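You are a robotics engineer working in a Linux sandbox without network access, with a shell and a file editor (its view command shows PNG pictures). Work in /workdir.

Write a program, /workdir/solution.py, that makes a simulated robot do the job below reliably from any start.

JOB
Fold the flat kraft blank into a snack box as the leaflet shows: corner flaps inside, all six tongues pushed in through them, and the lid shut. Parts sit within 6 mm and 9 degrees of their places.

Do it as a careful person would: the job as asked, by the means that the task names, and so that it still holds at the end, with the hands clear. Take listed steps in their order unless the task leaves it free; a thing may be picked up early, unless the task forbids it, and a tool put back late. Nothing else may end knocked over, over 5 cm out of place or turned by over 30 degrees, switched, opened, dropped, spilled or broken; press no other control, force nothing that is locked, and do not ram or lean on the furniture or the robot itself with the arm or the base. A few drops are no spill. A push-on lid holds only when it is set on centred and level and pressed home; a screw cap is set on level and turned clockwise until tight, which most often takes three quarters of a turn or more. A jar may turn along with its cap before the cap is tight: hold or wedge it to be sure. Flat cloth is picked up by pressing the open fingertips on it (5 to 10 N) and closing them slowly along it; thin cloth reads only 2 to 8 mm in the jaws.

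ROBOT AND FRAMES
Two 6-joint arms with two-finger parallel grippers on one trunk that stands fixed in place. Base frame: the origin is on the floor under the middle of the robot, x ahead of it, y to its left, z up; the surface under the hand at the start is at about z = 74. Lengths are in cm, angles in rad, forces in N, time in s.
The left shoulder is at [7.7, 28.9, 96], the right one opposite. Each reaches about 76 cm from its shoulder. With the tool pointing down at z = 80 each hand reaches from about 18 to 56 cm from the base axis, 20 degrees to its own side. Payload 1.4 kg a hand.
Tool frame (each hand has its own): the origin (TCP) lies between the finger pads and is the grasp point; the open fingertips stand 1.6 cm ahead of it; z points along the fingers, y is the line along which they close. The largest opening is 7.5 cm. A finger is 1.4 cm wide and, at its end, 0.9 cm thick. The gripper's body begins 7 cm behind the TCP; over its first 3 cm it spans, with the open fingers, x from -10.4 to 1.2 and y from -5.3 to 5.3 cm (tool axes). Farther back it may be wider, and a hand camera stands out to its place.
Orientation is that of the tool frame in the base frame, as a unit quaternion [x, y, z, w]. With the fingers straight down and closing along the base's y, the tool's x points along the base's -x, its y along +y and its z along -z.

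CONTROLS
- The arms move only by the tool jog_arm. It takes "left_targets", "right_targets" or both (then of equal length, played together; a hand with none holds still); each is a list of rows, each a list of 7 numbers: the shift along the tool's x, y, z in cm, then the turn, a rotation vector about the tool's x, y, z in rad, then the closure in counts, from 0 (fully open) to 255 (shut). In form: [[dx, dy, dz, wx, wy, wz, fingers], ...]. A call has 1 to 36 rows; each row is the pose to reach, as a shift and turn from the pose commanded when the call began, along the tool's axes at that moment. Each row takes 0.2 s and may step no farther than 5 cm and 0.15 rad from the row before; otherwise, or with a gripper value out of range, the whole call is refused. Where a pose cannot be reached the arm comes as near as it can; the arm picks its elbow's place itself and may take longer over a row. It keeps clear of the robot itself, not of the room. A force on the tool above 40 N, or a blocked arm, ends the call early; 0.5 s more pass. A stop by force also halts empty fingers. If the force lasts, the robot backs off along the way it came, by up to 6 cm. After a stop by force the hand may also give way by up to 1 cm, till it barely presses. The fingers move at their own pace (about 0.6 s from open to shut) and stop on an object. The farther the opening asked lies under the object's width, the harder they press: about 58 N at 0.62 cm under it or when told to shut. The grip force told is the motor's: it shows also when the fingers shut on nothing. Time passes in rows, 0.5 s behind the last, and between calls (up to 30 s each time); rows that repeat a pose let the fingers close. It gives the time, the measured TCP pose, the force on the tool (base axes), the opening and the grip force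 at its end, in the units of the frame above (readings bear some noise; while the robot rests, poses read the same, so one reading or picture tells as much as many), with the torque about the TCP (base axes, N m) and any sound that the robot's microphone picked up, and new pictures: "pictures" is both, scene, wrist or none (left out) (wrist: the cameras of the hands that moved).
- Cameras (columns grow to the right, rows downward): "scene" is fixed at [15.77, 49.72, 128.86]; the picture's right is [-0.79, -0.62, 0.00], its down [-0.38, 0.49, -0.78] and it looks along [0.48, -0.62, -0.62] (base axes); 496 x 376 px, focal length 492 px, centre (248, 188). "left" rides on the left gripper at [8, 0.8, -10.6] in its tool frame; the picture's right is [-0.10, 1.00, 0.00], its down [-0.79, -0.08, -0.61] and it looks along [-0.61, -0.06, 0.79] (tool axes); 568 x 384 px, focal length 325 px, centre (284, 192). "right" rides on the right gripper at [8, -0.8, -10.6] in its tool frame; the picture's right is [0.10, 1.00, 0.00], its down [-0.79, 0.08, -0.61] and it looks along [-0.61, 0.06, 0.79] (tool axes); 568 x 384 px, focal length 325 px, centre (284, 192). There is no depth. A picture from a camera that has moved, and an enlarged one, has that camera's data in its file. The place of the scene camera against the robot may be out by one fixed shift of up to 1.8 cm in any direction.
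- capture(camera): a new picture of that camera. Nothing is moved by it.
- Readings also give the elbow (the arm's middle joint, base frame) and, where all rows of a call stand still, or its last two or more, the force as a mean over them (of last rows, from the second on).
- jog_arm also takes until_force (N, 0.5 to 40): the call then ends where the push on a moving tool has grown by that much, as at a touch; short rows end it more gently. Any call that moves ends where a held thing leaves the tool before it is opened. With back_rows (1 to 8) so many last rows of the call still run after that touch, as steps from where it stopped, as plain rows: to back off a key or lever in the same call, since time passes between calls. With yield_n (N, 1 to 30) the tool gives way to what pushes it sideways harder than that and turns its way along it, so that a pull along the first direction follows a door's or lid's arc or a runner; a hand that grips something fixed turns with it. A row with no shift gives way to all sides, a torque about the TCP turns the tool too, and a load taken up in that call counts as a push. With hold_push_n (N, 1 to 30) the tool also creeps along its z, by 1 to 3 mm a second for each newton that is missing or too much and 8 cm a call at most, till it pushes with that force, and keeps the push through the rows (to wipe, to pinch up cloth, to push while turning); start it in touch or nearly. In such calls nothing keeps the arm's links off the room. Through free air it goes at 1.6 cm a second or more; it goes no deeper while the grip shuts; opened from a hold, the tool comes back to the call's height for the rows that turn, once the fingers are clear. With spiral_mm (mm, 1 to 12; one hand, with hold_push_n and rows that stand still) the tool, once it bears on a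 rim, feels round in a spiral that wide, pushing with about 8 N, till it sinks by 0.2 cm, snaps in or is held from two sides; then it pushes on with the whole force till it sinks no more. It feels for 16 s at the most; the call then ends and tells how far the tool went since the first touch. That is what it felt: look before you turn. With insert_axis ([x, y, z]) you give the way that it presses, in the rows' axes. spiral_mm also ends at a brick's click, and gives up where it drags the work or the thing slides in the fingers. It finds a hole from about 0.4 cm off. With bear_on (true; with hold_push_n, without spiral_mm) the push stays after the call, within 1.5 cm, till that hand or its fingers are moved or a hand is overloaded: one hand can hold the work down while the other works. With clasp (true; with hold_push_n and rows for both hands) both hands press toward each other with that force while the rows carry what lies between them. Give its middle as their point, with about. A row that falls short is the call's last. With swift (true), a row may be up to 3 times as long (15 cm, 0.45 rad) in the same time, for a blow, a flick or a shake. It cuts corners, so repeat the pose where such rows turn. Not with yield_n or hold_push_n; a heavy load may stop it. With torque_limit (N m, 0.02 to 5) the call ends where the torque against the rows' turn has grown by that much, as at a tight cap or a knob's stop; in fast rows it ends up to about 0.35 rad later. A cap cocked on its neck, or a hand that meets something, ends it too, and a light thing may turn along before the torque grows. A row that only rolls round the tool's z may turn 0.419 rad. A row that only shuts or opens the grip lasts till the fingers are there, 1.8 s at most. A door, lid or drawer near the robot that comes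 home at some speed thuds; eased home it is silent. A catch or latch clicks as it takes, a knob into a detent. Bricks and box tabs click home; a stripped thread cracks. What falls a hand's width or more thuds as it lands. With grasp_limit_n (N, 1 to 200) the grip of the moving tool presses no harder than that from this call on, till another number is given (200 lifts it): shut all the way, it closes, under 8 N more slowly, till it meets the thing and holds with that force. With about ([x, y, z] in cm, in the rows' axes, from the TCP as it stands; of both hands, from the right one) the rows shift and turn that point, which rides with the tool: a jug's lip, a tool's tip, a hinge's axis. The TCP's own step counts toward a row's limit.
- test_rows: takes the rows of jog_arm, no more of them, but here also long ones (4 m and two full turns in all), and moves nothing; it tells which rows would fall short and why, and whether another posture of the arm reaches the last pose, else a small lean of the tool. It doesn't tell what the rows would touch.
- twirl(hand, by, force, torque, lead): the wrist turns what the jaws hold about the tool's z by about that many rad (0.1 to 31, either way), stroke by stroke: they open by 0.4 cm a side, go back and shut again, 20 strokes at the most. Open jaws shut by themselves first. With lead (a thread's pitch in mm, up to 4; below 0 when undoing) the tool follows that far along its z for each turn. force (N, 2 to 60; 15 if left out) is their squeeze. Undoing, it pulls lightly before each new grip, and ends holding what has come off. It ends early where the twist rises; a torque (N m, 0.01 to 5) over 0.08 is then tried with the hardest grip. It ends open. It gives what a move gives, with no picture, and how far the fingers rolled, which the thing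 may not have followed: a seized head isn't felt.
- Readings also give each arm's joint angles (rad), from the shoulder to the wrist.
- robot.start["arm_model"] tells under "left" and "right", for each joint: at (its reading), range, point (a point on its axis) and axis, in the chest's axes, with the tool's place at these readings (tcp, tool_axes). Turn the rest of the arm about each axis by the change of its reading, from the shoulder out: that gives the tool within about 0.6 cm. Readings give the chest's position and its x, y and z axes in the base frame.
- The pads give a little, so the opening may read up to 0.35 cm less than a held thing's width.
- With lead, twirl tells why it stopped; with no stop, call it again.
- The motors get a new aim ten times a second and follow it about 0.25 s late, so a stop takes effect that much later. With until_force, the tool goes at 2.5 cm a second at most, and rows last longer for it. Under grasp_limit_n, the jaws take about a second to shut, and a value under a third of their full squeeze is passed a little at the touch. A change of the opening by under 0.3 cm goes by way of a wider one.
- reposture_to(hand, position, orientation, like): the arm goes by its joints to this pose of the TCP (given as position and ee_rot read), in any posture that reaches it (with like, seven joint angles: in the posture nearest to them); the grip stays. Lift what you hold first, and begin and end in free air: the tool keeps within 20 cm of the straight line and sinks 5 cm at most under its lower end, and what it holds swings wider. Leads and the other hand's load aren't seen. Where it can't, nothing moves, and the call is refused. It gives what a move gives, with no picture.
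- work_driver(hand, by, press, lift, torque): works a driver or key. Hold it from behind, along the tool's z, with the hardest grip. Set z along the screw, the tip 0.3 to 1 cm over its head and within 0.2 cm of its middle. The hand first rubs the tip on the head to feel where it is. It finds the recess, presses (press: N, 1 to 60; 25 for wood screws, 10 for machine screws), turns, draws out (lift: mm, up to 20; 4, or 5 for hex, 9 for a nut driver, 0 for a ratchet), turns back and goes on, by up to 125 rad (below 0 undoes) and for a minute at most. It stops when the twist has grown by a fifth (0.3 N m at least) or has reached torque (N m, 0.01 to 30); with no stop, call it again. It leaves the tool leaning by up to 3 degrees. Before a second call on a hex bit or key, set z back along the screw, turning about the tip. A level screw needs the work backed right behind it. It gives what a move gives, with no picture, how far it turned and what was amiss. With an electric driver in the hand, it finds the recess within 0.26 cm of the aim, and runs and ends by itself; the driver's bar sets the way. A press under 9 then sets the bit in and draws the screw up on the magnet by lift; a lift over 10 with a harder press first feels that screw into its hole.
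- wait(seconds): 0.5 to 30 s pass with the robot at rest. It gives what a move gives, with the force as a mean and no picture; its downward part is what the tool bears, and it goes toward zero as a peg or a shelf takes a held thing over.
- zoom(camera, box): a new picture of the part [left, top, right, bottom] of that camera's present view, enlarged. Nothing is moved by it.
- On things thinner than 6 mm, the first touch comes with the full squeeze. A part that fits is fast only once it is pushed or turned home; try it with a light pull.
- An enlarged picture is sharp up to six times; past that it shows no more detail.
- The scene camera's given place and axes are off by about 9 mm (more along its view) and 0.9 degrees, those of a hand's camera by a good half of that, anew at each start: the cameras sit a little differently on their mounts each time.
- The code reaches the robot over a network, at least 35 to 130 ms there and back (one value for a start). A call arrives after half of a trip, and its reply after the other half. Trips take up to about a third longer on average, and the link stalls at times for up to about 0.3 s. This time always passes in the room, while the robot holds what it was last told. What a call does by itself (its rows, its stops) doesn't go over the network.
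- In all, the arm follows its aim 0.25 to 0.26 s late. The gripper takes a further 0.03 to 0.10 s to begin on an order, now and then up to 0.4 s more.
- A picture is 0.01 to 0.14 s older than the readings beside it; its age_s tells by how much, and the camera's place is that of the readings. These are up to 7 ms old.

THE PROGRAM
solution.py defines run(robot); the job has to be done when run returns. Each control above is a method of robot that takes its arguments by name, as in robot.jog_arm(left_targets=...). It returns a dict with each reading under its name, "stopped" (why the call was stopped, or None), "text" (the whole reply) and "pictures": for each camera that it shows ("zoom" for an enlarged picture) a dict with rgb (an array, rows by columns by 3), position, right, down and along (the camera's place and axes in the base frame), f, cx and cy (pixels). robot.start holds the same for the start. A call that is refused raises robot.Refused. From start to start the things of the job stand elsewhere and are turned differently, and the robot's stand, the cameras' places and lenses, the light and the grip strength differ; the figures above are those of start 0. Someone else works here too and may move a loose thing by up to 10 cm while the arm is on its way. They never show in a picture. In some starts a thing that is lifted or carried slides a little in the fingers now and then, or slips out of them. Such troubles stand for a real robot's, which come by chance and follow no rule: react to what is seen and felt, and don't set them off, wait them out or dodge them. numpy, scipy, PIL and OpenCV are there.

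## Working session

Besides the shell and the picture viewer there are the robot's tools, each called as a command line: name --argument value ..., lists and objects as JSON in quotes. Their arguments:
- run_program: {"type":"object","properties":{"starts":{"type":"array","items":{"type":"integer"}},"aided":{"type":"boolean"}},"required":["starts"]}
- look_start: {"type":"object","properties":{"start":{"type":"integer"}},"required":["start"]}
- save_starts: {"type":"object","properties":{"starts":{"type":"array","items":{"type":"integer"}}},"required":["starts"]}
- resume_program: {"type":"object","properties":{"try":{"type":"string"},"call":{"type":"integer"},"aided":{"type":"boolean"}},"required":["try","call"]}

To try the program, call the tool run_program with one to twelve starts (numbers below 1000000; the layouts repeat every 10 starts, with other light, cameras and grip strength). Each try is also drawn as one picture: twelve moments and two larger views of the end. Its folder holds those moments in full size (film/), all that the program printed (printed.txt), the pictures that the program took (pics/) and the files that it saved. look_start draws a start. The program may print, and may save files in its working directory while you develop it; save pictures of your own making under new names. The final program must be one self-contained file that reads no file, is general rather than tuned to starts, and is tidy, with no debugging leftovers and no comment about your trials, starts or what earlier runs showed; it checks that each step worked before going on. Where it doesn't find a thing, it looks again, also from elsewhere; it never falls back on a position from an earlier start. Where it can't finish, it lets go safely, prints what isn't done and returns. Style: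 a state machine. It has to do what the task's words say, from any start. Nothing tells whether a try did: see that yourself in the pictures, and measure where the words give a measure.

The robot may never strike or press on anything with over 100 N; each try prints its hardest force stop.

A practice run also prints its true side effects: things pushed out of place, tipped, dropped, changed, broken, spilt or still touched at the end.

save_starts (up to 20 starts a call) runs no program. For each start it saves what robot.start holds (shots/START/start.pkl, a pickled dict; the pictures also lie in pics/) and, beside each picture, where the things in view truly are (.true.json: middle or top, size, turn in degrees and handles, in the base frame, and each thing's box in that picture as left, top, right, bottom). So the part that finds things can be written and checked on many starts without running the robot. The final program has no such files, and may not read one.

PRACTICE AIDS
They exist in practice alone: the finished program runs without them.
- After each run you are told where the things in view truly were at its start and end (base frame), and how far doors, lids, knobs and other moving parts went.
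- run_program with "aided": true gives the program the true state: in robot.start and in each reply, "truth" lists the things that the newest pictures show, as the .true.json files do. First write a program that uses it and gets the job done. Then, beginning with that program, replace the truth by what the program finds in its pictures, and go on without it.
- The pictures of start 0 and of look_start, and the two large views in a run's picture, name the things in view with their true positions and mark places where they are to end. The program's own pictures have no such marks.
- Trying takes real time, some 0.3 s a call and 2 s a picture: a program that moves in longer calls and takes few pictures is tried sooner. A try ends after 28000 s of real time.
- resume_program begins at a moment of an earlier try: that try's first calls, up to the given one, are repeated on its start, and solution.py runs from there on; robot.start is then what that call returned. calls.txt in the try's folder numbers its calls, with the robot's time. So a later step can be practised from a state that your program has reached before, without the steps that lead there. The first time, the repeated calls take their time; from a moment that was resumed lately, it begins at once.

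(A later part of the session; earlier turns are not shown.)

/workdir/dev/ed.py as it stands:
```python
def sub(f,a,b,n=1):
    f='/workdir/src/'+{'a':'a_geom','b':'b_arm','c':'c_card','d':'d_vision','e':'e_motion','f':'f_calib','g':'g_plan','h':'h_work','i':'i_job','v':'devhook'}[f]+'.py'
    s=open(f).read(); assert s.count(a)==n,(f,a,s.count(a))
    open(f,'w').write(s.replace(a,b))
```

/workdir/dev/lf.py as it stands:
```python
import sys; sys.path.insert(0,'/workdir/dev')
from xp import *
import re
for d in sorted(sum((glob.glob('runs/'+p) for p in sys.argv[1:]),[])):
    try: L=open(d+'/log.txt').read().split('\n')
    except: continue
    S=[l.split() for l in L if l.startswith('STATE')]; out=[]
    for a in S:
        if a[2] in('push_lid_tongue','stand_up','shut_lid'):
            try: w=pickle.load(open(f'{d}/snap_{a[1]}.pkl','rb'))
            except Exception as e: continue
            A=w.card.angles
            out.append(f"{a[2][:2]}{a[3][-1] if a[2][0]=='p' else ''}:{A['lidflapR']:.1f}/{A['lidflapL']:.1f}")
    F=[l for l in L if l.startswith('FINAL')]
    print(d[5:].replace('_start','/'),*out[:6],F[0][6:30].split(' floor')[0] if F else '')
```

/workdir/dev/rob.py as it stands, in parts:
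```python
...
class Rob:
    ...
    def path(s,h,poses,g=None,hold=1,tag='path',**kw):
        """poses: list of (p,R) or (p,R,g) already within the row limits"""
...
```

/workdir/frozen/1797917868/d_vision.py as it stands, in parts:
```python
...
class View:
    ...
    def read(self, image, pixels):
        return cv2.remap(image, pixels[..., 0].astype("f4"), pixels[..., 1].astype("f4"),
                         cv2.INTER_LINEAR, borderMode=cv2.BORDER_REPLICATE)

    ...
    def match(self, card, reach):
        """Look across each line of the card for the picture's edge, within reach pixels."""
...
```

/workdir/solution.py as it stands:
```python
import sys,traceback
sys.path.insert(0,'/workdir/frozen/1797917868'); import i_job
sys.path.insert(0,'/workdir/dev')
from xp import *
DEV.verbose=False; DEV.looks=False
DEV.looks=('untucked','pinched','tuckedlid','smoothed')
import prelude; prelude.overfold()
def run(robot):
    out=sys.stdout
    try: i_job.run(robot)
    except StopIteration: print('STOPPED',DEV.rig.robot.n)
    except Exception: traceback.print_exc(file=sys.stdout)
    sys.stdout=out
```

run_program --starts '[160,161,162,163,164,165]' --aided true

```text
start 160: the program ran to its end; ended at 1788 s after 1008 calls; force stops 0; side effects: none; picture: runs/092_start160/film.png
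truly, at the start (base frame, cm): kraft snack box middle [52.2, -5.7, 74.0], turned 25.0 degrees; kraft snack box left front tongue middle [43.4, -14.1, 75.0], turned to -0.0 degrees (shut 65.0, open 0.0); large gold collar middle [43.5, -30.0, 75.7], turned -90.0 degrees; kraft snack box left front corner flap middle [47.1, -17.5, 74.7], turned to -0.0 degrees (shut 90.0, open 0.0); kraft snack box left wall middle [43.2, -9.8, 74.7], turned to 12.0 degrees (shut 90.0, open 0.0); kraft snack box left back tongue middle [40.1, -7.0, 75.0], turned to -0.0 degrees (shut 65.0, open 0.0); kraft snack box left lid tongue middle [34.6, 10.1, 74.4], turned to -0.0 degrees (shut 36.0, open 0.0); kraft snack box left lid corner flap middle [33.3, 13.4, 74.3], turned to -0.0 degrees (shut 90.0, open 0.0); kraft snack box left back corner flap middle [40.9, -1.5, 74.0], turned to 0.0 degrees (shut 90.0, open 0.0); kraft snack box left lid skirt middle [36.5, 6.8, 74.3], turned to 12.0 degrees (shut 90.0, open 0.0); kraft snack box front wall middle [55.9, -13.6, 74.7], turned to 12.0 degrees (shut 90.0, open 0.0); kraft snack box lid lip middle [41.5, 17.2, 74.4], turned to 12.0 degrees (shut 90.0, open 0.0); kraft snack box lid middle [44.6, 10.6, 74.0], turned to -0.0 degrees (shut 90.0, open 0.0); kraft snack box back wall middle [48.4, 2.4, 74.0], turned to -0.0 degrees (shut 90.0, open 0.0); small gold collar middle [61.0, -32.5, 75.5], turned -90.0 degrees; tower base middle [44.5, -49.5, 75.7], turned -90.0 degrees
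truly, at the end (base frame, cm): kraft snack box right lid tongue middle [40.2, 10.7, 78.5], turned to 40.0 degrees (shut 36.0, open 0.0); large gold collar middle [43.5, -30.0, 75.7], turned -90.0 degrees; kraft snack box lid lip middle [47.3, 13.3, 78.9], turned to 83.5 degrees (shut 90.0, open 0.0); kraft snack box right lid skirt middle [39.9, 7.0, 79.0], turned to 90.1 degrees (shut 90.0, open 0.0); kraft snack box front wall middle [47.3, 13.0, 77.2], turned to 88.6 degrees (shut 90.0, open 0.0); kraft snack box right wall middle [40.6, 7.0, 77.1], turned to 90.3 degrees (shut 90.0, open 0.0); kraft snack box lid middle [47.5, 7.3, 80.4], turned to 91.3 degrees (shut 90.0, open 0.0); kraft snack box right back corner flap middle [40.8, 2.9, 76.9], turned to 90.0 degrees (shut 90.0, open 0.0); kraft snack box left lid corner flap middle [54.7, 11.9, 78.8], turned to 92.1 degrees (shut 90.0, open 0.0); kraft snack box left lid tongue middle [54.5, 11.2, 78.6], turned to 32.5 degrees (shut 36.0, open 0.0); kraft tape roll middle [54.5, 34.5, 75.8], turned -90.0 degrees; kraft snack box left lid skirt middle [55.0, 7.5, 79.0], turned to 90.8 degrees (shut 90.0, open 0.0); kraft snack box back wall middle [47.6, 1.4, 77.3], turned to 89.0 degrees (shut 90.0, open 0.0); tower base middle [44.5, -49.5, 75.7], turned -90.0 degrees; small gold collar middle [61.0, -32.5, 75.5], turned -90.0 degrees; wide hub middle [66.5, 37.0, 79.9], turned -90.0 degrees
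truly, parts that move: kraft snack box left front tongue turns from 65 (shut) to 0 (open) degrees: -0 at the start, -0 to 83.9 on the way, 67.9 at the end; kraft snack box left front corner flap turns from 90 (shut) to 0 (open) degrees: -0 at the start, -0 to 153.1 on the way, 89.8 at the end; kraft snack box left wall turns from 90 (shut) to 0 (open) degrees: 12 at the start, 12 to 139.1 on the way, 90.2 at the end; kraft snack box left back tongue turns from 65 (shut) to 0 (open) degrees: -0 at the start, -0 to 91.6 on the way, 63.4 at the end; kraft snack box left lid tongue turns from 36 (shut) to 0 (open) degrees: -0 at the start, -0 to 74.5 on the way, 32.5 at the end; kraft snack box left lid corner flap turns from 90 (shut) to 0 (open) degrees: -0 at the start, -0.1 to 168.9 on the way, 92.1 at the end; kraft snack box left back corner flap turns from 90 (shut) to 0 (open) degrees: 0 at the start, 0 to 151.6 on the way, 89.7 at the end; kraft snack box left lid skirt turns from 90 (shut) to 0 (open) degrees: 12 at the start, 12 to 153.6 on the way, 90.8 at the end

start 161: the program ran to its end; ended at 1655 s after 915 calls; force stops 0; side effects: none; picture: runs/092_start161/film.png
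truly, at the start (base frame, cm): kraft snack box middle [54.8, -3.7, 74.0], turned 19.0 degrees; kraft snack box left lid tongue middle [39.0, 13.8, 74.4], turned to -0.0 degrees (shut 36.0, open 0.0); kraft snack box left lid skirt middle [40.5, 10.3, 74.3], turned to 12.0 degrees (shut 90.0, open 0.0); kraft snack box left front tongue middle [45.2, -11.2, 75.0], turned to -0.0 degrees (shut 65.0, open 0.0); kraft snack box left back tongue middle [42.6, -3.8, 75.0], turned to -0.0 degrees (shut 65.0, open 0.0); kraft snack box left lid corner flap middle [38.0, 17.2, 74.3], turned to -0.0 degrees (shut 90.0, open 0.0); kraft snack box left wall middle [45.5, -6.9, 74.7], turned to 12.0 degrees (shut 90.0, open 0.0); kraft snack box left front corner flap middle [48.5, -15.0, 74.7], turned to -0.0 degrees (shut 90.0, open 0.0); kraft snack box left back corner flap middle [44.1, 1.6, 74.0], turned to 0.0 degrees (shut 90.0, open 0.0); kraft snack box lid lip middle [46.6, 20.2, 74.4], turned to 12.0 degrees (shut 90.0, open 0.0); kraft snack box lid middle [49.0, 13.3, 74.0], turned to -0.0 degrees (shut 90.0, open 0.0); large gold collar middle [53.5, -25.0, 75.7], turned -90.0 degrees; kraft snack box back wall middle [51.9, 4.7, 74.0], turned to -0.0 degrees (shut 90.0, open 0.0); kraft snack box front wall middle [57.7, -12.0, 74.7], turned to 12.0 degrees (shut 90.0, open 0.0); kraft snack box right lid skirt middle [57.4, 16.2, 74.3], turned to 12.0 degrees (shut 90.0, open 0.0); kraft snack box right lid tongue middle [56.5, 19.8, 74.4], turned to -0.0 degrees (shut 36.0, open 0.0)
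truly, at the end (base frame, cm): kraft snack box right lid tongue middle [43.0, 10.8, 78.6], turned to 32.7 degrees (shut 36.0, open 0.0); kraft snack box right lid skirt middle [42.8, 7.1, 79.0], turned to 90.6 degrees (shut 90.0, open 0.0); kraft snack box lid lip middle [50.1, 13.4, 78.9], turned to 83.5 degrees (shut 90.0, open 0.0); kraft snack box right wall middle [43.4, 7.1, 77.1], turned to 90.3 degrees (shut 90.0, open 0.0); kraft snack box front wall middle [50.1, 13.1, 77.2], turned to 88.8 degrees (shut 90.0, open 0.0); kraft snack box lid middle [50.3, 7.4, 80.4], turned to 91.4 degrees (shut 90.0, open 0.0); large gold collar middle [53.5, -25.0, 75.7], turned -90.0 degrees; kraft snack box right back corner flap middle [43.7, 3.0, 76.9], turned to 90.0 degrees (shut 90.0, open 0.0); kraft snack box left lid corner flap middle [57.5, 11.9, 78.8], turned to 92.1 degrees (shut 90.0, open 0.0); kraft snack box left lid tongue middle [57.6, 11.3, 78.5], turned to 34.8 degrees (shut 36.0, open 0.0); kraft snack box back wall middle [50.5, 1.5, 77.3], turned to 88.9 degrees (shut 90.0, open 0.0); kraft snack box left lid skirt middle [58.0, 7.5, 79.0], turned to 85.2 degrees (shut 90.0, open 0.0); tower base middle [54.5, -44.5, 75.7], turned -90.0 degrees; kraft tape roll middle [64.5, 39.5, 75.8], turned -90.0 degrees; small gold collar middle [71.0, -27.5, 75.5], turned -90.0 degrees
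truly, parts that move: kraft snack box left lid tongue turns from 36 (shut) to 0 (open) degrees: -0 at the start, -0 to 76.1 on the way, 34.8 at the end; kraft snack box left lid skirt turns from 90 (shut) to 0 (open) degrees: 12 at the start, 12 to 153 on the way, 85.2 at the end; kraft snack box left front tongue turns from 65 (shut) to 0 (open) degrees: -0 at the start, -0 to 87.9 on the way, 65.5 at the end; kraft snack box left back tongue turns from 65 (shut) to 0 (open) degrees: -0 at the start, -0 to 96.6 on the way, 70 at the end; kraft snack box left lid corner flap turns from 90 (shut) to 0 (open) degrees: -0 at the start, -0.1 to 168.4 on the way, 92.1 at the end; kraft snack box left wall turns from 90 (shut) to 0 (open) degrees: 12 at the start, 12 to 136.5 on the way, 90.3 at the end; kraft snack box left front corner flap turns from 90 (shut) to 0 (open) degrees: -0 at the start, -0 to 151 on the way, 89.9 at the end; kraft snack box left back corner flap turns from 90 (shut) to 0 (open) degrees: 0 at the start, 0 to 148.1 on the way, 89.9 at the end

start 162: the program ran to its end; ended at 1674 s after 901 calls; force stops 0; side effects: none; picture: runs/092_start162/film.png
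truly, at the start (base frame, cm): kraft snack box middle [55.7, -0.2, 74.0], turned 23.0 degrees; kraft snack box left lid tongue middle [38.7, 16.1, 74.4], turned to -0.0 degrees (shut 36.0, open 0.0); kraft snack box left back tongue middle [43.6, -1.1, 75.0], turned to -0.0 degrees (shut 65.0, open 0.0); kraft snack box left lid skirt middle [40.5, 12.8, 74.3], turned to 12.0 degrees (shut 90.0, open 0.0); kraft snack box left front tongue middle [46.6, -8.3, 75.0], turned to -0.0 degrees (shut 65.0, open 0.0); kraft snack box left lid corner flap middle [37.5, 19.5, 74.3], turned to -0.0 degrees (shut 90.0, open 0.0); kraft snack box left wall middle [46.7, -4.1, 74.7], turned to 11.9 degrees (shut 90.0, open 0.0); kraft snack box left front corner flap middle [50.2, -11.9, 74.7], turned to -0.0 degrees (shut 90.0, open 0.0); kraft snack box left back corner flap middle [44.6, 4.3, 74.0], turned to 0.0 degrees (shut 90.0, open 0.0); kraft snack box lid middle [48.7, 16.3, 74.0], turned to -0.0 degrees (shut 90.0, open 0.0); kraft snack box lid lip middle [45.8, 23.0, 74.4], turned to 12.0 degrees (shut 90.0, open 0.0); kraft snack box back wall middle [52.2, 8.0, 74.0], turned to -0.0 degrees (shut 90.0, open 0.0); large gold collar middle [53.5, -25.0, 75.7], turned -90.0 degrees; kraft snack box front wall middle [59.2, -8.3, 74.7], turned to 11.8 degrees (shut 90.0, open 0.0); kraft snack box right lid skirt middle [56.9, 19.8, 74.3], turned to 12.0 degrees (shut 90.0, open 0.0); kraft snack box right lid tongue middle [55.7, 23.4, 74.4], turned to -0.0 degrees (shut 36.0, open 0.0)
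truly, at the end (base frame, cm): kraft snack box right lid tongue middle [42.9, 9.7, 78.5], turned to 39.7 degrees (shut 36.0, open 0.0); kraft snack box right lid skirt middle [42.6, 6.0, 79.0], turned to 90.3 degrees (shut 90.0, open 0.0); kraft snack box lid lip middle [50.0, 12.3, 78.9], turned to 83.3 degrees (shut 90.0, open 0.0); kraft snack box right wall middle [43.3, 6.0, 77.1], turned to 90.3 degrees (shut 90.0, open 0.0); kraft snack box front wall middle [50.0, 11.9, 77.2], turned to 88.6 degrees (shut 90.0, open 0.0); large gold collar middle [53.5, -25.0, 75.7], turned -90.0 degrees; kraft snack box lid middle [50.2, 6.2, 80.4], turned to 91.3 degrees (shut 90.0, open 0.0); kraft snack box right back corner flap middle [43.5, 1.9, 76.9], turned to 89.9 degrees (shut 90.0, open 0.0); kraft snack box left lid corner flap middle [57.4, 10.8, 78.8], turned to 91.6 degrees (shut 90.0, open 0.0); kraft snack box left lid tongue middle [57.4, 10.1, 78.5], turned to 34.6 degrees (shut 36.0, open 0.0); kraft snack box back wall middle [50.3, 0.4, 77.3], turned to 89.0 degrees (shut 90.0, open 0.0); kraft snack box left lid skirt middle [57.8, 6.4, 79.0], turned to 84.8 degrees (shut 90.0, open 0.0); tower base middle [54.5, -44.5, 75.7], turned -90.0 degrees; kraft tape roll middle [64.5, 39.5, 75.8], turned -90.0 degrees; small gold collar middle [71.0, -27.5, 75.5], turned -90.0 degrees
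truly, parts that move: kraft snack box left lid tongue turns from 36 (shut) to 0 (open) degrees: -0 at the start, -0 to 84.6 on the way, 34.6 at the end; kraft snack box left back tongue turns from 65 (shut) to 0 (open) degrees: -0 at the start, -0 to 87.4 on the way, 64.6 at the end; kraft snack box left lid skirt turns from 90 (shut) to 0 (open) degrees: 12 at the start, 12 to 156.5 on the way, 84.8 at the end; kraft snack box left front tongue turns from 65 (shut) to 0 (open) degrees: -0 at the start, -0 to 86.6 on the way, 63.6 at the end; kraft snack box left lid corner flap turns from 90 (shut) to 0 (open) degrees: -0 at the start, -0.1 to 167.3 on the way, 91.6 at the end; kraft snack box left wall turns from 90 (shut) to 0 (open) degrees: 11.9 at the start, 11.9 to 140.7 on the way, 90.1 at the end; kraft snack box left front corner flap turns from 90 (shut) to 0 (open) degrees: -0 at the start, -0.1 to 153.7 on the way, 89.7 at the end; kraft snack box left back corner flap turns from 90 (shut) to 0 (open) degrees: 0 at the start, 0 to 156.8 on the way, 89.5 at the end

start 163: the program ran to its end; ended at 1811 s after 993 calls; force stops 0; side effects: none; picture: runs/092_start163/film.png
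truly, at the start (base frame, cm): kraft snack box middle [48.0, 4.8, 74.0], turned 7.0 degrees; kraft snack box left front tongue middle [37.1, -0.6, 75.0], turned to -0.0 degrees (shut 65.0, open 0.0); kraft snack box left front corner flap middle [39.6, -5.0, 74.7], turned to -0.0 degrees (shut 90.0, open 0.0); kraft snack box left lid skirt middle [36.9, 21.4, 74.3], turned to 12.0 degrees (shut 90.0, open 0.0); kraft snack box left back tongue middle [36.1, 7.2, 75.0], turned to -0.0 degrees (shut 65.0, open 0.0); kraft snack box left lid tongue middle [36.1, 25.1, 74.4], turned to -0.0 degrees (shut 36.0, open 0.0); kraft snack box left wall middle [38.3, 3.5, 74.7], turned to 12.0 degrees (shut 90.0, open 0.0); kraft snack box left back corner flap middle [38.6, 12.1, 74.0], turned to 0.0 degrees (shut 90.0, open 0.0); kraft snack box left lid corner flap middle [35.8, 28.6, 74.3], turned to -0.0 degrees (shut 90.0, open 0.0); large gold collar middle [43.5, -20.0, 75.7], turned -90.0 degrees; kraft snack box lid middle [45.8, 22.6, 74.0], turned to -0.0 degrees (shut 90.0, open 0.0); kraft snack box back wall middle [46.9, 13.6, 74.0], turned to -0.0 degrees (shut 90.0, open 0.0); kraft snack box front wall middle [49.2, -4.0, 74.7], turned to 12.0 degrees (shut 90.0, open 0.0); kraft snack box lid lip middle [44.8, 29.8, 74.4], turned to 12.0 degrees (shut 90.0, open 0.0); kraft snack box right lid skirt middle [54.6, 23.7, 74.3], turned to 12.0 degrees (shut 90.0, open 0.0); kraft snack box right back corner flap middle [55.3, 14.3, 74.0], turned to 0.0 degrees (shut 90.0, open 0.0)
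truly, at the end (base frame, cm): large gold collar middle [43.5, -20.0, 75.7], turned -90.0 degrees; kraft snack box right lid tongue middle [39.7, 10.5, 78.6], turned to 34.2 degrees (shut 36.0, open 0.0); kraft snack box lid lip middle [46.9, 13.1, 78.9], turned to 83.4 degrees (shut 90.0, open 0.0); kraft snack box right lid skirt middle [39.5, 6.8, 79.0], turned to 90.3 degrees (shut 90.0, open 0.0); kraft snack box front wall middle [46.9, 12.7, 77.2], turned to 88.6 degrees (shut 90.0, open 0.0); kraft snack box right wall middle [40.2, 6.8, 77.1], turned to 90.2 degrees (shut 90.0, open 0.0); kraft snack box lid middle [47.0, 7.0, 80.4], turned to 91.3 degrees (shut 90.0, open 0.0); tower base middle [44.5, -39.5, 75.7], turned -90.0 degrees; kraft snack box right back corner flap middle [40.4, 2.7, 76.9], turned to 89.7 degrees (shut 90.0, open 0.0); kraft snack box left lid corner flap middle [54.2, 11.6, 78.8], turned to 92.7 degrees (shut 90.0, open 0.0); kraft snack box left lid tongue middle [54.3, 10.9, 78.5], turned to 35.7 degrees (shut 36.0, open 0.0); kraft snack box back wall middle [47.2, 1.2, 77.3], turned to 89.0 degrees (shut 90.0, open 0.0); kraft snack box left lid skirt middle [54.7, 7.2, 79.0], turned to 84.6 degrees (shut 90.0, open 0.0); small gold collar middle [61.0, -22.5, 75.5], turned -90.0 degrees; kraft tape roll middle [54.5, 44.5, 75.8], turned -90.0 degrees; thumb nut middle [62.0, -36.5, 75.8], turned 90.0 degrees
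truly, parts that move: kraft snack box left front tongue turns from 65 (shut) to 0 (open) degrees: -0 at the start, -0 to 81.4 on the way, 64.6 at the end; kraft snack box left front corner flap turns from 90 (shut) to 0 (open) degrees: -0 at the start, -0 to 152 on the way, 90 at the end; kraft snack box left lid skirt turns from 90 (shut) to 0 (open) degrees: 12 at the start, 12 to 153.9 on the way, 84.6 at the end; kraft snack box left back tongue turns from 65 (shut) to 0 (open) degrees: -0 at the start, -0 to 85.7 on the way, 68.1 at the end; kraft snack box left lid tongue turns from 36 (shut) to 0 (open) degrees: -0 at the start, -0 to 80 on the way, 35.7 at the end; kraft snack box left wall turns from 90 (shut) to 0 (open) degrees: 12 at the start, 12 to 138.3 on the way, 90.3 at the end; kraft snack box left back corner flap turns from 90 (shut) to 0 (open) degrees: 0 at the start, 0 to 151.1 on the way, 89.9 at the end; kraft snack box left lid corner flap turns from 90 (shut) to 0 (open) degrees: -0 at the start, -0.1 to 168.4 on the way, 92.7 at the end

start 164: the program ran to its end; ended at 1737 s after 966 calls; force stops 0; side effects: none; picture: runs/092_start164/film.png
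truly, at the start (base frame, cm): kraft snack box middle [54.1, -5.1, 74.0], turned 41.0 degrees; kraft snack box left back tongue middle [42.8, -9.7, 75.0], turned to -0.0 degrees (shut 65.0, open 0.0); kraft snack box left front tongue middle [47.9, -15.6, 75.0], turned to -0.0 degrees (shut 65.0, open 0.0); kraft snack box left wall middle [46.6, -11.6, 74.7], turned to 11.9 degrees (shut 90.0, open 0.0); kraft snack box left lid corner flap middle [30.7, 8.1, 74.3], turned to -0.0 degrees (shut 90.0, open 0.0); kraft snack box left front corner flap middle [52.4, -17.9, 74.7], turned to -0.0 degrees (shut 90.0, open 0.0); kraft snack box left back corner flap middle [42.1, -4.2, 74.0], turned to 0.0 degrees (shut 90.0, open 0.0); kraft snack box left lid tongue middle [32.9, 5.3, 74.4], turned to -0.0 degrees (shut 36.0, open 0.0); large gold collar middle [53.5, -30.0, 75.7], turned -90.0 degrees; kraft snack box lid lip middle [37.6, 14.0, 74.4], turned to 12.0 degrees (shut 90.0, open 0.0); kraft snack box left lid skirt middle [35.6, 2.6, 74.3], turned to 12.0 degrees (shut 90.0, open 0.0); kraft snack box lid middle [42.4, 8.5, 74.0], turned to -0.0 degrees (shut 90.0, open 0.0); kraft snack box back wall middle [48.3, 1.6, 74.0], turned to -0.0 degrees (shut 90.0, open 0.0); kraft snack box front wall middle [59.8, -11.8, 74.7], turned to 11.8 degrees (shut 90.0, open 0.0); kraft snack box right lid corner flap middle [44.5, 19.9, 74.3], turned to -0.0 degrees (shut 90.0, open 0.0); kraft snack box right lid tongue middle [47.0, 17.3, 74.4], turned to -0.0 degrees (shut 36.0, open 0.0)
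truly, at the end (base frame, cm): kraft snack box right lid tongue middle [43.0, 11.2, 78.6], turned to 32.5 degrees (shut 36.0, open 0.0); kraft snack box right lid skirt middle [42.9, 7.5, 79.0], turned to 90.5 degrees (shut 90.0, open 0.0); kraft snack box lid lip middle [50.0, 14.0, 78.9], turned to 83.5 degrees (shut 90.0, open 0.0); kraft snack box right wall middle [43.5, 7.5, 77.1], turned to 90.2 degrees (shut 90.0, open 0.0); kraft snack box front wall middle [50.0, 13.7, 77.2], turned to 88.7 degrees (shut 90.0, open 0.0); kraft snack box lid middle [50.4, 8.0, 80.4], turned to 91.3 degrees (shut 90.0, open 0.0); large gold collar middle [53.5, -30.0, 75.7], turned -90.0 degrees; kraft snack box right back corner flap middle [43.9, 3.4, 76.9], turned to 89.7 degrees (shut 90.0, open 0.0); kraft snack box left lid corner flap middle [57.4, 12.7, 78.8], turned to 92.1 degrees (shut 90.0, open 0.0); kraft snack box left lid tongue middle [57.4, 12.1, 78.6], turned to 32.8 degrees (shut 36.0, open 0.0); kraft snack box back wall middle [50.7, 2.1, 77.3], turned to 89.0 degrees (shut 90.0, open 0.0); kraft snack box left lid skirt middle [57.9, 8.4, 79.0], turned to 90.8 degrees (shut 90.0, open 0.0); kraft tape roll middle [64.5, 34.5, 75.8], turned -90.0 degrees; tower base middle [54.5, -49.5, 75.7], turned -90.0 degrees; small gold collar middle [71.0, -32.5, 75.5], turned -90.0 degrees
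truly, parts that move: kraft snack box left back tongue turns from 65 (shut) to 0 (open) degrees: -0 at the start, -0 to 108.1 on the way, 73.2 at the end; kraft snack box left front tongue turns from 65 (shut) to 0 (open) degrees: -0 at the start, -0 to 81.4 on the way, 67.6 at the end; kraft snack box left wall turns from 90 (shut) to 0 (open) degrees: 11.9 at the start, 11.9 to 136.5 on the way, 90.3 at the end; kraft snack box left lid corner flap turns from 90 (shut) to 0 (open) degrees: -0 at the start, -0.1 to 167.9 on the way, 92.1 at the end; kraft snack box left front corner flap turns from 90 (shut) to 0 (open) degrees: -0 at the start, -0.1 to 149.2 on the way, 90 at the end; kraft snack box left back corner flap turns from 90 (shut) to 0 (open) degrees: 0 at the start, 0 to 149.6 on the way, 90 at the end; kraft snack box left lid tongue turns from 36 (shut) to 0 (open) degrees: -0 at the start, -0 to 77.4 on the way, 32.8 at the end; kraft snack box lid lip turns from 90 (shut) to 0 (open) degrees: 12 at the start, 0 to 91.6 on the way, 83.5 at the end

start 165: the program ran to its end; ended at 1764 s after 998 calls; force stops 0; side effects: none; picture: runs/092_start165/film.png
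truly, at the start (base frame, cm): kraft snack box middle [50.4, -12.8, 74.0], turned 2.0 degrees; kraft snack box left front tongue middle [39.0, -17.1, 75.0], turned to -0.0 degrees (shut 65.0, open 0.0); kraft snack box left front corner flap middle [41.1, -21.7, 74.7], turned to -0.0 degrees (shut 90.0, open 0.0); kraft snack box left wall middle [40.5, -13.1, 74.7], turned to 12.0 degrees (shut 90.0, open 0.0); kraft snack box left back tongue middle [38.7, -9.3, 75.0], turned to -0.0 degrees (shut 65.0, open 0.0); kraft snack box left lid skirt middle [40.8, 4.8, 74.3], turned to 12.0 degrees (shut 90.0, open 0.0); kraft snack box left lid tongue middle [40.3, 8.6, 74.4], turned to -0.0 degrees (shut 36.0, open 0.0); kraft snack box left back corner flap middle [41.6, -4.6, 74.0], turned to 0.0 degrees (shut 90.0, open 0.0); kraft snack box left lid corner flap middle [40.3, 12.1, 74.3], turned to -0.0 degrees (shut 90.0, open 0.0); kraft snack box front wall middle [50.7, -21.5, 74.7], turned to 12.0 degrees (shut 90.0, open 0.0); large gold collar middle [48.5, -35.0, 75.7], turned -90.0 degrees; kraft snack box lid middle [49.7, 5.2, 74.0], turned to -0.0 degrees (shut 90.0, open 0.0); kraft snack box back wall middle [50.0, -3.9, 74.0], turned to -0.0 degrees (shut 90.0, open 0.0); kraft snack box lid lip middle [49.4, 12.5, 74.4], turned to 12.0 degrees (shut 90.0, open 0.0); kraft snack box right front corner flap middle [60.3, -21.0, 74.7], turned to -0.0 degrees (shut 90.0, open 0.0); kraft snack box right wall middle [60.2, -12.4, 74.7], turned to 12.0 degrees (shut 90.0, open 0.0)
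truly, at the end (base frame, cm): kraft snack box middle [46.2, 8.4, 74.0], turned -177.0 degrees; kraft snack box right lid corner flap middle [38.7, 12.4, 78.8], turned to 92.4 degrees (shut 90.0, open 0.0); kraft snack box right lid tongue middle [38.9, 11.8, 78.5], turned to 39.0 degrees (shut 36.0, open 0.0); kraft snack box lid lip middle [45.9, 14.5, 78.9], turned to 83.5 degrees (shut 90.0, open 0.0); kraft snack box right lid skirt middle [38.7, 8.0, 79.0], turned to 90.5 degrees (shut 90.0, open 0.0); kraft snack box front wall middle [45.9, 14.1, 77.2], turned to 88.8 degrees (shut 90.0, open 0.0); kraft snack box right wall middle [39.3, 8.0, 77.1], turned to 90.3 degrees (shut 90.0, open 0.0); kraft snack box lid middle [46.2, 8.4, 80.4], turned to 91.4 degrees (shut 90.0, open 0.0); large gold collar middle [48.5, -35.0, 75.7], turned -90.0 degrees; kraft snack box right back corner flap middle [39.7, 4.0, 76.9], turned to 90.0 degrees (shut 90.0, open 0.0); kraft snack box left lid corner flap middle [53.3, 13.2, 78.8], turned to 92.3 degrees (shut 90.0, open 0.0); kraft snack box left lid tongue middle [53.2, 12.5, 78.6], turned to 35.6 degrees (shut 36.0, open 0.0); kraft snack box left lid skirt middle [53.7, 8.8, 79.0], turned to 90.8 degrees (shut 90.0, open 0.0); kraft snack box back wall middle [46.5, 2.6, 77.3], turned to 88.9 degrees (shut 90.0, open 0.0); kraft tape roll middle [59.5, 29.5, 75.8], turned -90.0 degrees; tower base middle [49.5, -54.5, 75.7], turned -90.0 degrees
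truly, parts that move: kraft snack box left front tongue turns from 65 (shut) to 0 (open) degrees: -0 at the start, -0 to 94.1 on the way, 67.7 at the end; kraft snack box left front corner flap turns from 90 (shut) to 0 (open) degrees: -0 at the start, -0 to 149.9 on the way, 90 at the end; kraft snack box left wall turns from 90 (shut) to 0 (open) degrees: 12 at the start, 12 to 137.9 on the way, 90.3 at the end; kraft snack box left back tongue turns from 65 (shut) to 0 (open) degrees: -0 at the start, -0 to 83.1 on the way, 65.2 at the end; kraft snack box left lid skirt turns from 90 (shut) to 0 (open) degrees: 12 at the start, 12 to 150.2 on the way, 90.8 at the end; kraft snack box left lid tongue turns from 36 (shut) to 0 (open) degrees: -0 at the start, -0 to 97.1 on the way, 35.6 at the end; kraft snack box left back corner flap turns from 90 (shut) to 0 (open) degrees: 0 at the start, 0 to 144.7 on the way, 90 at the end; kraft snack box left lid corner flap turns from 90 (shut) to 0 (open) degrees: -0 at the start, -0.1 to 169 on the way, 92.3 at the end
```

```bash
cd /workdir; for d in runs/092_*; do echo $d; grep -E "OVERFOLD|untucked|tuckedlid|smoothed|TROUBLE|FINAL|Not done" $d/log.txt | cut -c1-330 | head -14; done; python3 dev/lf.py '092*'
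```

```text
runs/092_start160
OVERFOLD early
   smoothed lip=90.2 skirtR=90.5 lidtongueR=51.0 lidflapR=93.5  gap=7.48 off=[-0.02  0.04 -0.05]
   smoothed lip=90.4 skirtL=91.0 lidtongueL=41.3 lidflapL=101.0  gap=7.5 off=[ 0.03 -0.02 -0.15]
   untucked lip=84.8 skirtL=91.0 lidflapL=100.9 lidtongueL=41.1  gap=7.52 off=[ 0.08  0.07 -0.08]
   tuckedlid lip=84.2 skirtL=90.8 lidflapL=90.6 lidtongueL=17.4  gap=2.49 off=[-0.02  0.01 -0.2 ]
   smoothed lip=90.6 skirtL=90.9 lidtongueL=40.7 lidflapL=95.2  gap=7.48 off=[-0.07  0.   -0.17]
FINAL OK floor=89 front=89 lid=91 lip=84 wallL=90 frontflapL=90? backflapL=90 skirtL=91 lidflapL=92 fronttongueL=68 backtongueL=63? lidtongueL=32 wallR=90 frontflapR=90 backflapR=90 skirtR=90 lidflapR=92 fronttongueR=64 backtongueR=66 lidtongueR=40 ([47.5, 7.2, 74.0], -178.0, 0)
runs/092_start161
OVERFOLD early
   smoothed lip=90.8 skirtR=90.8 lidtongueR=41.0 lidflapR=92.2  gap=7.5 off=[ 0.01  0.05 -0.18]
   smoothed lip=90.1 skirtL=91.0 lidtongueL=41.9 lidflapL=100.1  gap=7.49 off=[-0.07  0.08  0.01]
FINAL OK floor=89 front=89 lid=91 lip=84 wallL=90 frontflapL=90? backflapL=90 skirtL=85 lidflapL=92 fronttongueL=66 backtongueL=70? lidtongueL=35 wallR=90 frontflapR=90 backflapR=90 skirtR=91 lidflapR=92 fronttongueR=67 backtongueR=68 lidtongueR=33 ([50.3, 7.3, 74.0], -178.0, 0)
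runs/092_start162
TROUBLE 349 the card is not where it was < bend_tongues crease sight
OVERFOLD late
   smoothed lip=91.2 skirtR=90.8 lidtongueR=50.5 lidflapR=92.8  gap=7.48 off=[-0.04 -0.06 -0.06]
   smoothed lip=90.4 skirtL=90.3 lidtongueL=43.8 lidflapL=98.8  gap=7.47 off=[-0.04  0.09 -0.25]
FINAL OK floor=89 front=89 lid=91 lip=83 wallL=90 frontflapL=90 backflapL=90 skirtL=85 lidflapL=92 fronttongueL=64? backtongueL=65? lidtongueL=35 wallR=90 frontflapR=90 backflapR=90 skirtR=90 lidflapR=92 fronttongueR=66? backtongueR=66 lidtongueR=40 ([50.2, 6.2, 74.0], -178.0, 0)
runs/092_start163
OVERFOLD late
   smoothed lip=90.8 skirtR=90.9 lidtongueR=43.9 lidflapR=94.1  gap=7.49 off=[ 0.13 -0.03 -0.  ]
   smoothed lip=90.9 skirtL=90.6 lidtongueL=40.8 lidflapL=99.5  gap=7.47 off=[-0.14 -0.13 -0.21]
   untucked lip=84.1 skirtL=90.6 lidflapL=98.5 lidtongueL=41.3  gap=7.49 off=[-0.03  0.01  0.01]
   tuckedlid lip=84.4 skirtL=90.1 lidflapL=89.9 lidtongueL=15.2  gap=2.45 off=[-0.13 -0.06 -0.24]
   smoothed lip=91.1 skirtL=90.5 lidtongueL=43.0 lidflapL=99.5  gap=7.48 off=[ 0.08  0.03 -0.26]
FINAL OK floor=89 front=89 lid=91 lip=83 wallL=90 frontflapL=90 backflapL=90 skirtL=85 lidflapL=93 fronttongueL=65? backtongueL=68? lidtongueL=36 wallR=90 frontflapR=90 backflapR=90 skirtR=90 lidflapR=92 fronttongueR=70? backtongueR=68? lidtongueR=34 ([47.0, 7.0, 74.0], -178.0, 0)
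runs/092_start164
OVERFOLD late
   smoothed lip=90.7 skirtR=90.9 lidtongueR=40.7 lidflapR=93.2  gap=7.51 off=[-0.08 -0.05 -0.11]
   smoothed lip=90.1 skirtL=89.5 lidtongueL=42.3 lidflapL=99.5  gap=7.48 off=[-0.09  0.13 -0.18]
   untucked lip=83.9 skirtL=89.5 lidflapL=98.5 lidtongueL=42.9  gap=7.51 off=[-0.06  0.07 -0.05]
   tuckedlid lip=84.3 skirtL=90.1 lidflapL=90.0 lidtongueL=16.4  gap=2.46 off=[-0.07  0.07 -0.17]
   smoothed lip=90.2 skirtL=90.9 lidtongueL=41.6 lidflapL=94.1  gap=7.5 off=[-0.05  0.11 -0.1 ]
FINAL OK floor=89 front=89 lid=91 lip=84 wallL=90 frontflapL=90? backflapL=90 skirtL=91 lidflapL=92 fronttongueL=68 backtongueL=73? lidtongueL=33 wallR=90 frontflapR=90 backflapR=90 skirtR=90 lidflapR=92 fronttongueR=69 backtongueR=67 lidtongueR=32 ([50.4, 7.9, 74.0], -177.0, 0)
runs/092_start165
OVERFOLD late
   smoothed lip=90.6 skirtR=90.9 lidtongueR=50.0 lidflapR=94.2  gap=7.5 off=[ 0.01  0.06 -0.13]
   smoothed lip=90.5 skirtL=91.1 lidtongueL=52.6 lidflapL=104.3  gap=7.52 off=[-0.04 -0.01 -0.14]
   untucked lip=84.5 skirtL=91.1 lidflapL=104.0 lidtongueL=53.1  gap=7.44 off=[-0.08  0.    0.04]
   tuckedlid lip=84.1 skirtL=90.1 lidflapL=90.3 lidtongueL=18.6  gap=2.5 off=[-0.03  0.03 -0.08]
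   smoothed lip=90.2 skirtL=90.9 lidtongueL=46.7 lidflapL=94.0  gap=7.47 off=[-0.18 -0.03 -0.18]
FINAL OK floor=89 front=89 lid=91 lip=84 wallL=90 frontflapL=90? backflapL=90 skirtL=91 lidflapL=92 fronttongueL=68 backtongueL=65? lidtongueL=36 wallR=90 frontflapR=90 backflapR=90 skirtR=90 lidflapR=92 fronttongueR=63 backtongueR=70 lidtongueR=39 ([46.2, 8.4, 74.0], -177.0, 0)
092/160 puR:93.9/96.7 puL:93.3/95.7 puL:92.8/92.7 st:92.8/95.8 sh:91.9/95.8 OK
092/161 puR:92.4/100.4 puL:93.0/96.0 st:92.3/97.1 sh:93.9/97.1 OK
092/162 puR:93.3/98.9 puL:93.1/93.1 st:92.9/92.6 sh:90.7/92.6 OK
092/163 puR:92.6/99.7 puL:93.2/100.1 puL:92.2/92.5 st:90.1/92.0 sh:96.8/92.0 OK
092/164 puR:93.3/99.7 puL:92.7/100.2 puL:92.6/91.4 st:92.9/94.5 sh:91.1/94.5 OK
092/165 puR:94.1/98.9 puL:94.0/99.2 puL:93.7/90.1 st:94.0/92.6 sh:96.0/92.6 OK
```

```bash
cd /workdir; cat > dev/margins.py <<'E'
import glob,re,sys,numpy as np
rows=[];fin={}
for d in sorted(sum((glob.glob('runs/'+p) for p in sys.argv[1:]),[])):
    try: L=open(d+'/log.txt').read().split('\n')
    except: continue
    F=[l for l in L if l.startswith('FINAL')]
    if not F: continue
    f={k:float(v) for k,v in re.findall(r'(\w+)=(-?\d+)',F[0])}
    g={}
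    for l in L:
        m=re.match(r'\s+GAUGE (\w+) (\S+) (\S+)',l)
        if m and m[3]!='?': g[m[1]]=(float(m[2]),float(m[3]))
    for k,(a,b) in g.items():
        if f.get('floor',0)>80 and f.get('wallL',0)>80 and f.get('wallR',0)>80 and 'lid' not in k: rows.append((k,a,b,f[k],d))
    if f.get('lid',0)>85:
        for k,v in f.items(): fin.setdefault(k,[]).append(v)
for k in ('fronttongueL','backtongueL','fronttongueR','backtongueR'):
    A=np.array([r[1:4] for r in rows if r[0]==k]); print(k,len(A),'gauge-true %.1f sd %.1f'%((A[:,0]-A[:,1]).mean(),(A[:,0]-A[:,1]).std()),'final-true %.1f sd %.1f'%((A[:,2]-A[:,1]).mean(),(A[:,2]-A[:,1]).std()),'final',np.percentile(A[:,2],[0,5,50,95,100]))
for r in rows:
    if r[3]>=72 or r[3]<=60: print(r)
for k,v in fin.items(): print(k,len(v),np.percentile(v,[0,5,50,95,100]))
E
python3 dev/margins.py '079*' '082*' '085*' '087*' '088*' '089*' '090*' '092*'
```

```text
fronttongueL 71 gauge-true 0.3 sd 0.8 final-true 0.9 sd 1.9 final [58.  61.5 66.  71.  72. ]
backtongueL 72 gauge-true 0.1 sd 0.7 final-true 1.5 sd 0.8 final [62.   63.55 67.   71.   74.  ]
fronttongueR 72 gauge-true 0.0 sd 0.6 final-true 0.2 sd 7.1 final [ 6.   63.55 67.   70.   73.  ]
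backtongueR 72 gauge-true -0.0 sd 0.7 final-true 0.6 sd 5.9 final [19.   64.55 68.   71.   71.  ]
('fronttongueR', 68.5, 69.8, 73.0, 'runs/082_start81')
('fronttongueL', 69.5, 70.2, 72.0, 'runs/085_start114')
('fronttongueL', 62.5, 60.0, 60.0, 'runs/085_start118')
('backtongueL', 69.5, 70.2, 74.0, 'runs/085_start119')
('fronttongueR', 65.5, 64.8, 6.0, 'runs/087_start120')
('fronttongueL', 69.5, 70.5, 72.0, 'runs/087_start124')
('fronttongueR', 63.5, 63.6, 59.0, 'runs/088_start135')
('backtongueR', 66.5, 68.1, 19.0, 'runs/088_start138')
('fronttongueR', 69.5, 69.5, 72.0, 'runs/089_start140')
('fronttongueL', 66.5, 67.8, 58.0, 'runs/089_start149')
('fronttongueL', 63.5, 62.9, 59.0, 'runs/090_start154')
('backtongueL', 69.5, 70.2, 73.0, 'runs/090_start154')
('backtongueL', 69.5, 69.9, 73.0, 'runs/092_start164')
floor 61 [89. 89. 89. 89. 90.]
front 61 [89. 89. 89. 89. 89.]
lid 61 [90. 91. 91. 91. 92.]
lip 61 [83. 83. 83. 84. 84.]
wallL 61 [87. 90. 90. 90. 90.]
frontflapL 61 [ 90.  90.  90.  90. 128.]
backflapL 61 [89. 89. 90. 90. 90.]
skirtL 61 [84. 85. 91. 91. 91.]
lidflapL 61 [ 90.  91.  92.  93. 128.]
fronttongueL 61 [58. 62. 67. 70. 72.]
backtongueL 61 [62. 64. 67. 71. 74.]
lidtongueL 61 [31. 32. 35. 42. 44.]
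wallR 61 [90. 90. 90. 90. 90.]
frontflapR 61 [90. 90. 90. 90. 90.]
backflapR 61 [89. 89. 90. 90. 91.]
skirtR 61 [85. 88. 90. 91. 91.]
lidflapR 61 [90. 91. 92. 93. 94.]
fronttongueR 61 [63. 64. 67. 70. 73.]
backtongueR 61 [19. 64. 68. 71. 71.]
lidtongueR 61 [32. 32. 35. 42. 45.]
```

```bash
cd /workdir; cat > dev/lt2.py <<'E'
import glob,re,sys,numpy as np
rows=[]
for d in sorted(sum((glob.glob('runs/'+p) for p in sys.argv[1:]),[])):
    try: L=open(d+'/log.txt').read().split('\n')
    except: continue
    F=[l for l in L if l.startswith('FINAL')]
    if not F: continue
    f={k:float(v) for k,v in re.findall(r'(\w+)=(-?\d+)',F[0])}
    if f.get('lid',0)<85: continue
    g={}
    for l in L:
        m=re.match(r'\s+GAUGE (lid\w+) (\S+) (\S+)',l)
        if m and m[3]!='?': g[m[1]]=(float(m[2]),float(m[3]))
    rims=[l.split()[3] for l in L if l.startswith('STATE') and 'press_rim' in l]
    for k,(a,b) in g.items(): rows.append((b,a,f[k],f['skirt'+k[-1]],k[-1],d[5:].replace('_start','/'),'+'.join(rims)))
for r in sorted(rows):
    if r[0]>47 or r[2]>40 or r[2]<32: print(*r)
print(len(rows))
E
python3 dev/lt2.py '079*' '082*' '085*' '087*' '088*' '089*' '090*' '092*'; grep -l rimmed runs/0[78]*/log.txt | wc -l; grep -h -E "^   (pressed|rimmed)" runs/07[89]_start[56][0-4]/log.txt | cut -c1-130 | head -50
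```

```text
30.4 29.5 42.0 90.0 R 090/153 lip
31.3 27.5 43.0 90.0 L 090/158 lip
38.6 36.5 31.0 90.0 L 087/122 lip
39.0 37.5 31.0 91.0 L 085/112 lip
39.1 34.5 42.0 91.0 L 082/88 lip+skirtL+skirtR
42.4 37.5 44.0 91.0 L 082/80 lip+skirtL+skirtR
46.4 42.5 42.0 90.0 L 082/84 lip+skirtL+skirtL+skirtL+skirtL+skirtL+skirtR
47.1 39.5 37.0 90.0 R 085/114 lip
47.3 38.5 39.0 90.0 R 082/85 lip+skirtL+skirtR
47.3 44.5 37.0 91.0 L 089/140 lip
47.7 43.5 37.0 91.0 L 088/139 lip
48.0 44.5 38.0 91.0 L 089/142 lip
48.1 39.5 37.0 90.0 R 089/147 lip
48.1 44.5 37.0 91.0 L 085/114 lip
48.3 43.5 38.0 90.0 R 079/66 
48.5 39.5 37.0 90.0 R 079/67 
48.5 45.5 38.0 91.0 L 088/137 lip
48.6 41.5 40.0 91.0 R 082/80 lip+skirtL+skirtR
48.7 35.5 38.0 88.0 R 085/115 lip
48.7 40.5 38.0 90.0 L 082/81 lip+skirtL+skirtR
49.0 40.5 42.0 90.0 R 082/89 lip+skirtL+skirtR
49.1 40.5 39.0 90.0 R 088/139 lip
49.5 42.5 38.0 90.0 R 088/134 lip
50.0 41.5 40.0 90.0 R 092/162 lip
50.2 47.5 39.0 90.0 R 092/165 lip
50.3 42.5 39.0 90.0 R 085/117 lip
50.9 38.5 40.0 90.0 R 092/160 lip
50.9 41.5 41.0 90.0 R 082/84 lip+skirtL+skirtL+skirtL+skirtL+skirtL+skirtR
50.9 44.5 40.0 86.0 L 082/87 lip+skirtL+skirtR
51.0 43.5 40.0 90.0 L 085/115 lip
51.1 35.5 40.0 86.0 L 079/68 
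51.4 34.5 39.0 91.0 L 088/138 lip
51.9 38.5 44.0 91.0 R 082/88 lip+skirtL+skirtR
52.5 35.5 42.0 90.0 L 089/143 lip
53.0 45.5 45.0 90.0 R 082/87 lip+skirtL+skirtR
53.1 40.5 42.0 88.0 L 088/133 lip
54.1 44.5 43.0 89.0 L 079/62 
54.1 55.5 42.0 90.0 R 089/140 lip
122
10
   pressed lid=91.3 lip=83.6 skirtL=90.1 skirtR=90.2 lidtongueL=26.8 lidtongueR=27.0 box=[47.4, 7.5] -178 t0 
   pressed lid=91.3 lip=83.7 skirtL=90.8 skirtR=90.0 lidtongueL=26.6 lidtongueR=30.6 box=[50.6, 7.0] -178 t0 
   pressed lid=91.3 lip=83.6 skirtL=82.3 skirtR=90.1 lidtongueL=36.6 lidtongueR=27.3 box=[50.5, 6.1] -178 t0 
   pressed lid=91.3 lip=83.6 skirtL=83.5 skirtR=89.9 lidtongueL=33.7 lidtongueR=27.3 box=[46.8, 7.3] -178 t0 
   pressed lid=91.3 lip=83.6 skirtL=89.7 skirtR=90.2 lidtongueL=30.2 lidtongueR=27.0 box=[50.6, 7.2] -178 t1 
   pressed lid=91.3 lip=83.7 skirtL=90.8 skirtR=90.3 lidtongueL=25.4 lidtongueR=29.5 box=[47.7, 6.9] -179 t0 
   pressed lid=91.3 lip=83.7 skirtL=90.1 skirtR=90.7 lidtongueL=30.2 lidtongueR=26.6 box=[50.3, 7.3] -178 t0 
   pressed lid=91.3 lip=83.6 skirtL=88.9 skirtR=89.0 lidtongueL=42.8 lidtongueR=33.4 box=[49.7, 7.7] -179 t0 
   pressed lid=91.3 lip=83.7 skirtL=90.8 skirtR=90.3 lidtongueL=26.5 lidtongueR=? box=[46.8, 7.3] -179 t0 
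   pressed lid=91.3 lip=83.7 skirtL=90.8 skirtR=90.6 lidtongueL=26.3 lidtongueR=25.6 box=[50.4, 7.5] -178 t0 
```

```bash
cd /workdir; python3 - <<'E'
import sys; sys.path.insert(0,'dev')
from ed import sub
sub('i','BENT = (62, 70)','BENT = (62, 69)')
E
python3 dev/build.py; python3 -m pyflakes solution.py 2>&1 | head; python3 - <<'E'
import ast,re,collections
src=open('/workdir/solution.py').read(); t=ast.parse(src)
words=collections.Counter(re.findall(r'[A-Za-z_]\w*',src))
names=[n.name for n in ast.walk(t) if isinstance(n,(ast.FunctionDef,ast.ClassDef))]
for n in t.body:
    if isinstance(n,ast.Assign):
        names+=[x.id for tg in n.targets for x in ast.walk(tg) if isinstance(x,ast.Name)]
    if isinstance(n,(ast.Import,ast.ImportFrom)): names+=[(a.asname or a.name) for a in n.names]
print('used once:',[n for n in names if words[n]<2])
for f in ast.walk(t):
    if isinstance(f,ast.FunctionDef):
        st={x.id for x in ast.walk(f) if isinstance(x,ast.Name) and isinstance(x.ctx,ast.Store)}|{a.arg for a in f.args.args}
        ld={x.id for x in ast.walk(f) if isinstance(x,ast.Name) and isinstance(x.ctx,ast.Load)}
        u=st-ld-{'_','self'}
        if u: print('unused in',f.name,u)
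attrs={x.attr for x in ast.walk(t) if isinstance(x,ast.Attribute) and isinstance(x.ctx,ast.Store)}
print('attrs never read:',[a for a in attrs if not any(isinstance(x,ast.Attribute) and x.attr==a and isinstance(x.ctx,ast.Load) for x in ast.walk(t))])
E
grep -n -i -E "trial|start [0-9]|earlier|truth|debug|open\(|pickle|print\(|todo|/tmp|workdir" solution.py; grep -n "#" solution.py | cut -c1-150; sed -n 18,36p solution.py; tail -12 solution.py
```

```text
/workdir/solution.py 2225 lines; longest 124
python3.13: No module named pyflakes
used once: ['__matmul__']
attrs never read: []
868:            trial = copy(view)
870:                trial.align(self.card, reach)
871:            fit = Fit(self.card, [trial], STILL, {}, (1, 1, 1, 3, 3, 3), (14, 10, 7, 5, 3, 3, 2, 2))
1803:                print(f"{step}: {trouble}")
1841:            return self.next_while_open()
1853:    def next_while_open(self):
2225:    print(f"Not done: {undone}, and the steps after it." if undone else "The box is folded and shut.")
33:# ---------------------------------------------------------------- geometry
111:# ---------------------------------------------------------------- arm model
113:TIP = 1.6  # Hand poses in this program are those of the fingertips, this far ahead of the TCP.
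122:# What is calibrated: joint zeros, shift and turn of the arm's foot, sag per N m, shift and turn of the camera.
215:# ---------------------------------------------------------------- the card
217:# The blank's plan, in cm: the origin is the middle of the floor, x runs to the right wall, y to the lid.
218:# Each part has its parent, a point of its crease, the way it lies from there and its rectangle.
373:# ---------------------------------------------------------------- seeing
376:DARK = 80  # The robot is darker than this, and greyer than shaded card.
637:# ---------------------------------------------------------------- moving
640:FRICTION = vec(2, 5.5, 3.5, 4.5, 3.5, 3.3) / 1000  # How far each joint trails its command, in rad.
641:STIFFNESS = vec(80, 80, 80, 10, 10, 10) * 100  # Of each joint, in N cm a rad.
642:LEVERS = vec(40, 35, 30, 22, 18, 9)  # About how far the hand moves with each joint, in cm a rad.
643:LONGEST_ROW = vec(4.7, 0.143)  # In cm and in rad.
644:MOST_LEAD = vec(8, 0.12)  # An arm that trails its command by much more, in cm or in rad at a joint, counts as blocked.
848:# ---------------------------------------------------------------- calibration and the table
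948:# ---------------------------------------------------------------- keeping clear
951:# The steps of a finger behind its tip: least x, most x, thickness, and from where to where along z.
954:# The body, the motor, the camera's bar and the camera: least x, most x, half width, and from where to where along z.
960:RADII, ARM = np.r_[ARM_RADII, 3.5, 5.5, 5.5, 3], len(ARM_RADII)  # The arm's spheres come first, then the hand's.
961:BENCH = vec(14.2, 90.5)  # The front and the top of what the arms stand on.
1115:    straight = np.maximum(0.7 - stretch, 0) + 7 * np.maximum(0.6 - stretch, 0)  # A nearly straight arm sways.
1186:# ---------------------------------------------------------------- strokes
1189:ONE_FINGER = 2.5  # The opening at which one finger works alone.
1190:POKE = 69  # How far a skirt's tongue is pushed in, in degrees: the table allows no more. It springs back to about 40.
1191:# How deep a finger goes in over a wall's tongue, and how far toward the lid. After a miss the next is tried.
1350:# ---------------------------------------------------------------- the hands at the card
1511:        if fit.share() < (0.68 if fit.card.upright() else 0.75):  # The edges inside a standing box are dim.
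1772:# ---------------------------------------------------------------- the job
1777:BENT = (62, 69)  # The angles within which a wall's tongue is left.
1802:            except (Trouble, ValueError, IndexError) as trouble:  # The latter arise where pictures show too little.
1829:    # Which state comes next.
1920:    # The states.
Lengths are in cm, forces in N; angles of creases are in degrees.
"""
import re
from collections import Counter
from contextlib import suppress
from copy import copy
from itertools import product

import cv2
import numpy as np
from scipy.ndimage import gaussian_filter1d, maximum_filter
from scipy.sparse.csgraph import dijkstra
from scipy.spatial.transform import Rotation
from scipy.stats import siegelslopes

# ---------------------------------------------------------------- geometry

X, Y, Z = np.eye(3)
TABLE = 74.0
            rig.call("wait", seconds=1)
        self.follow(hand, [before], axes, 0.7)
        self.withdraw(hand)
        self.unpin(rig.right)
        self.survey("lid", ["lid", name])


def run(robot):
    job = Job(Rig(robot))
    undone = job.run()
    job.finish()
    print(f"Not done: {undone}, and the steps after it." if undone else "The box is folded and shut.")
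```

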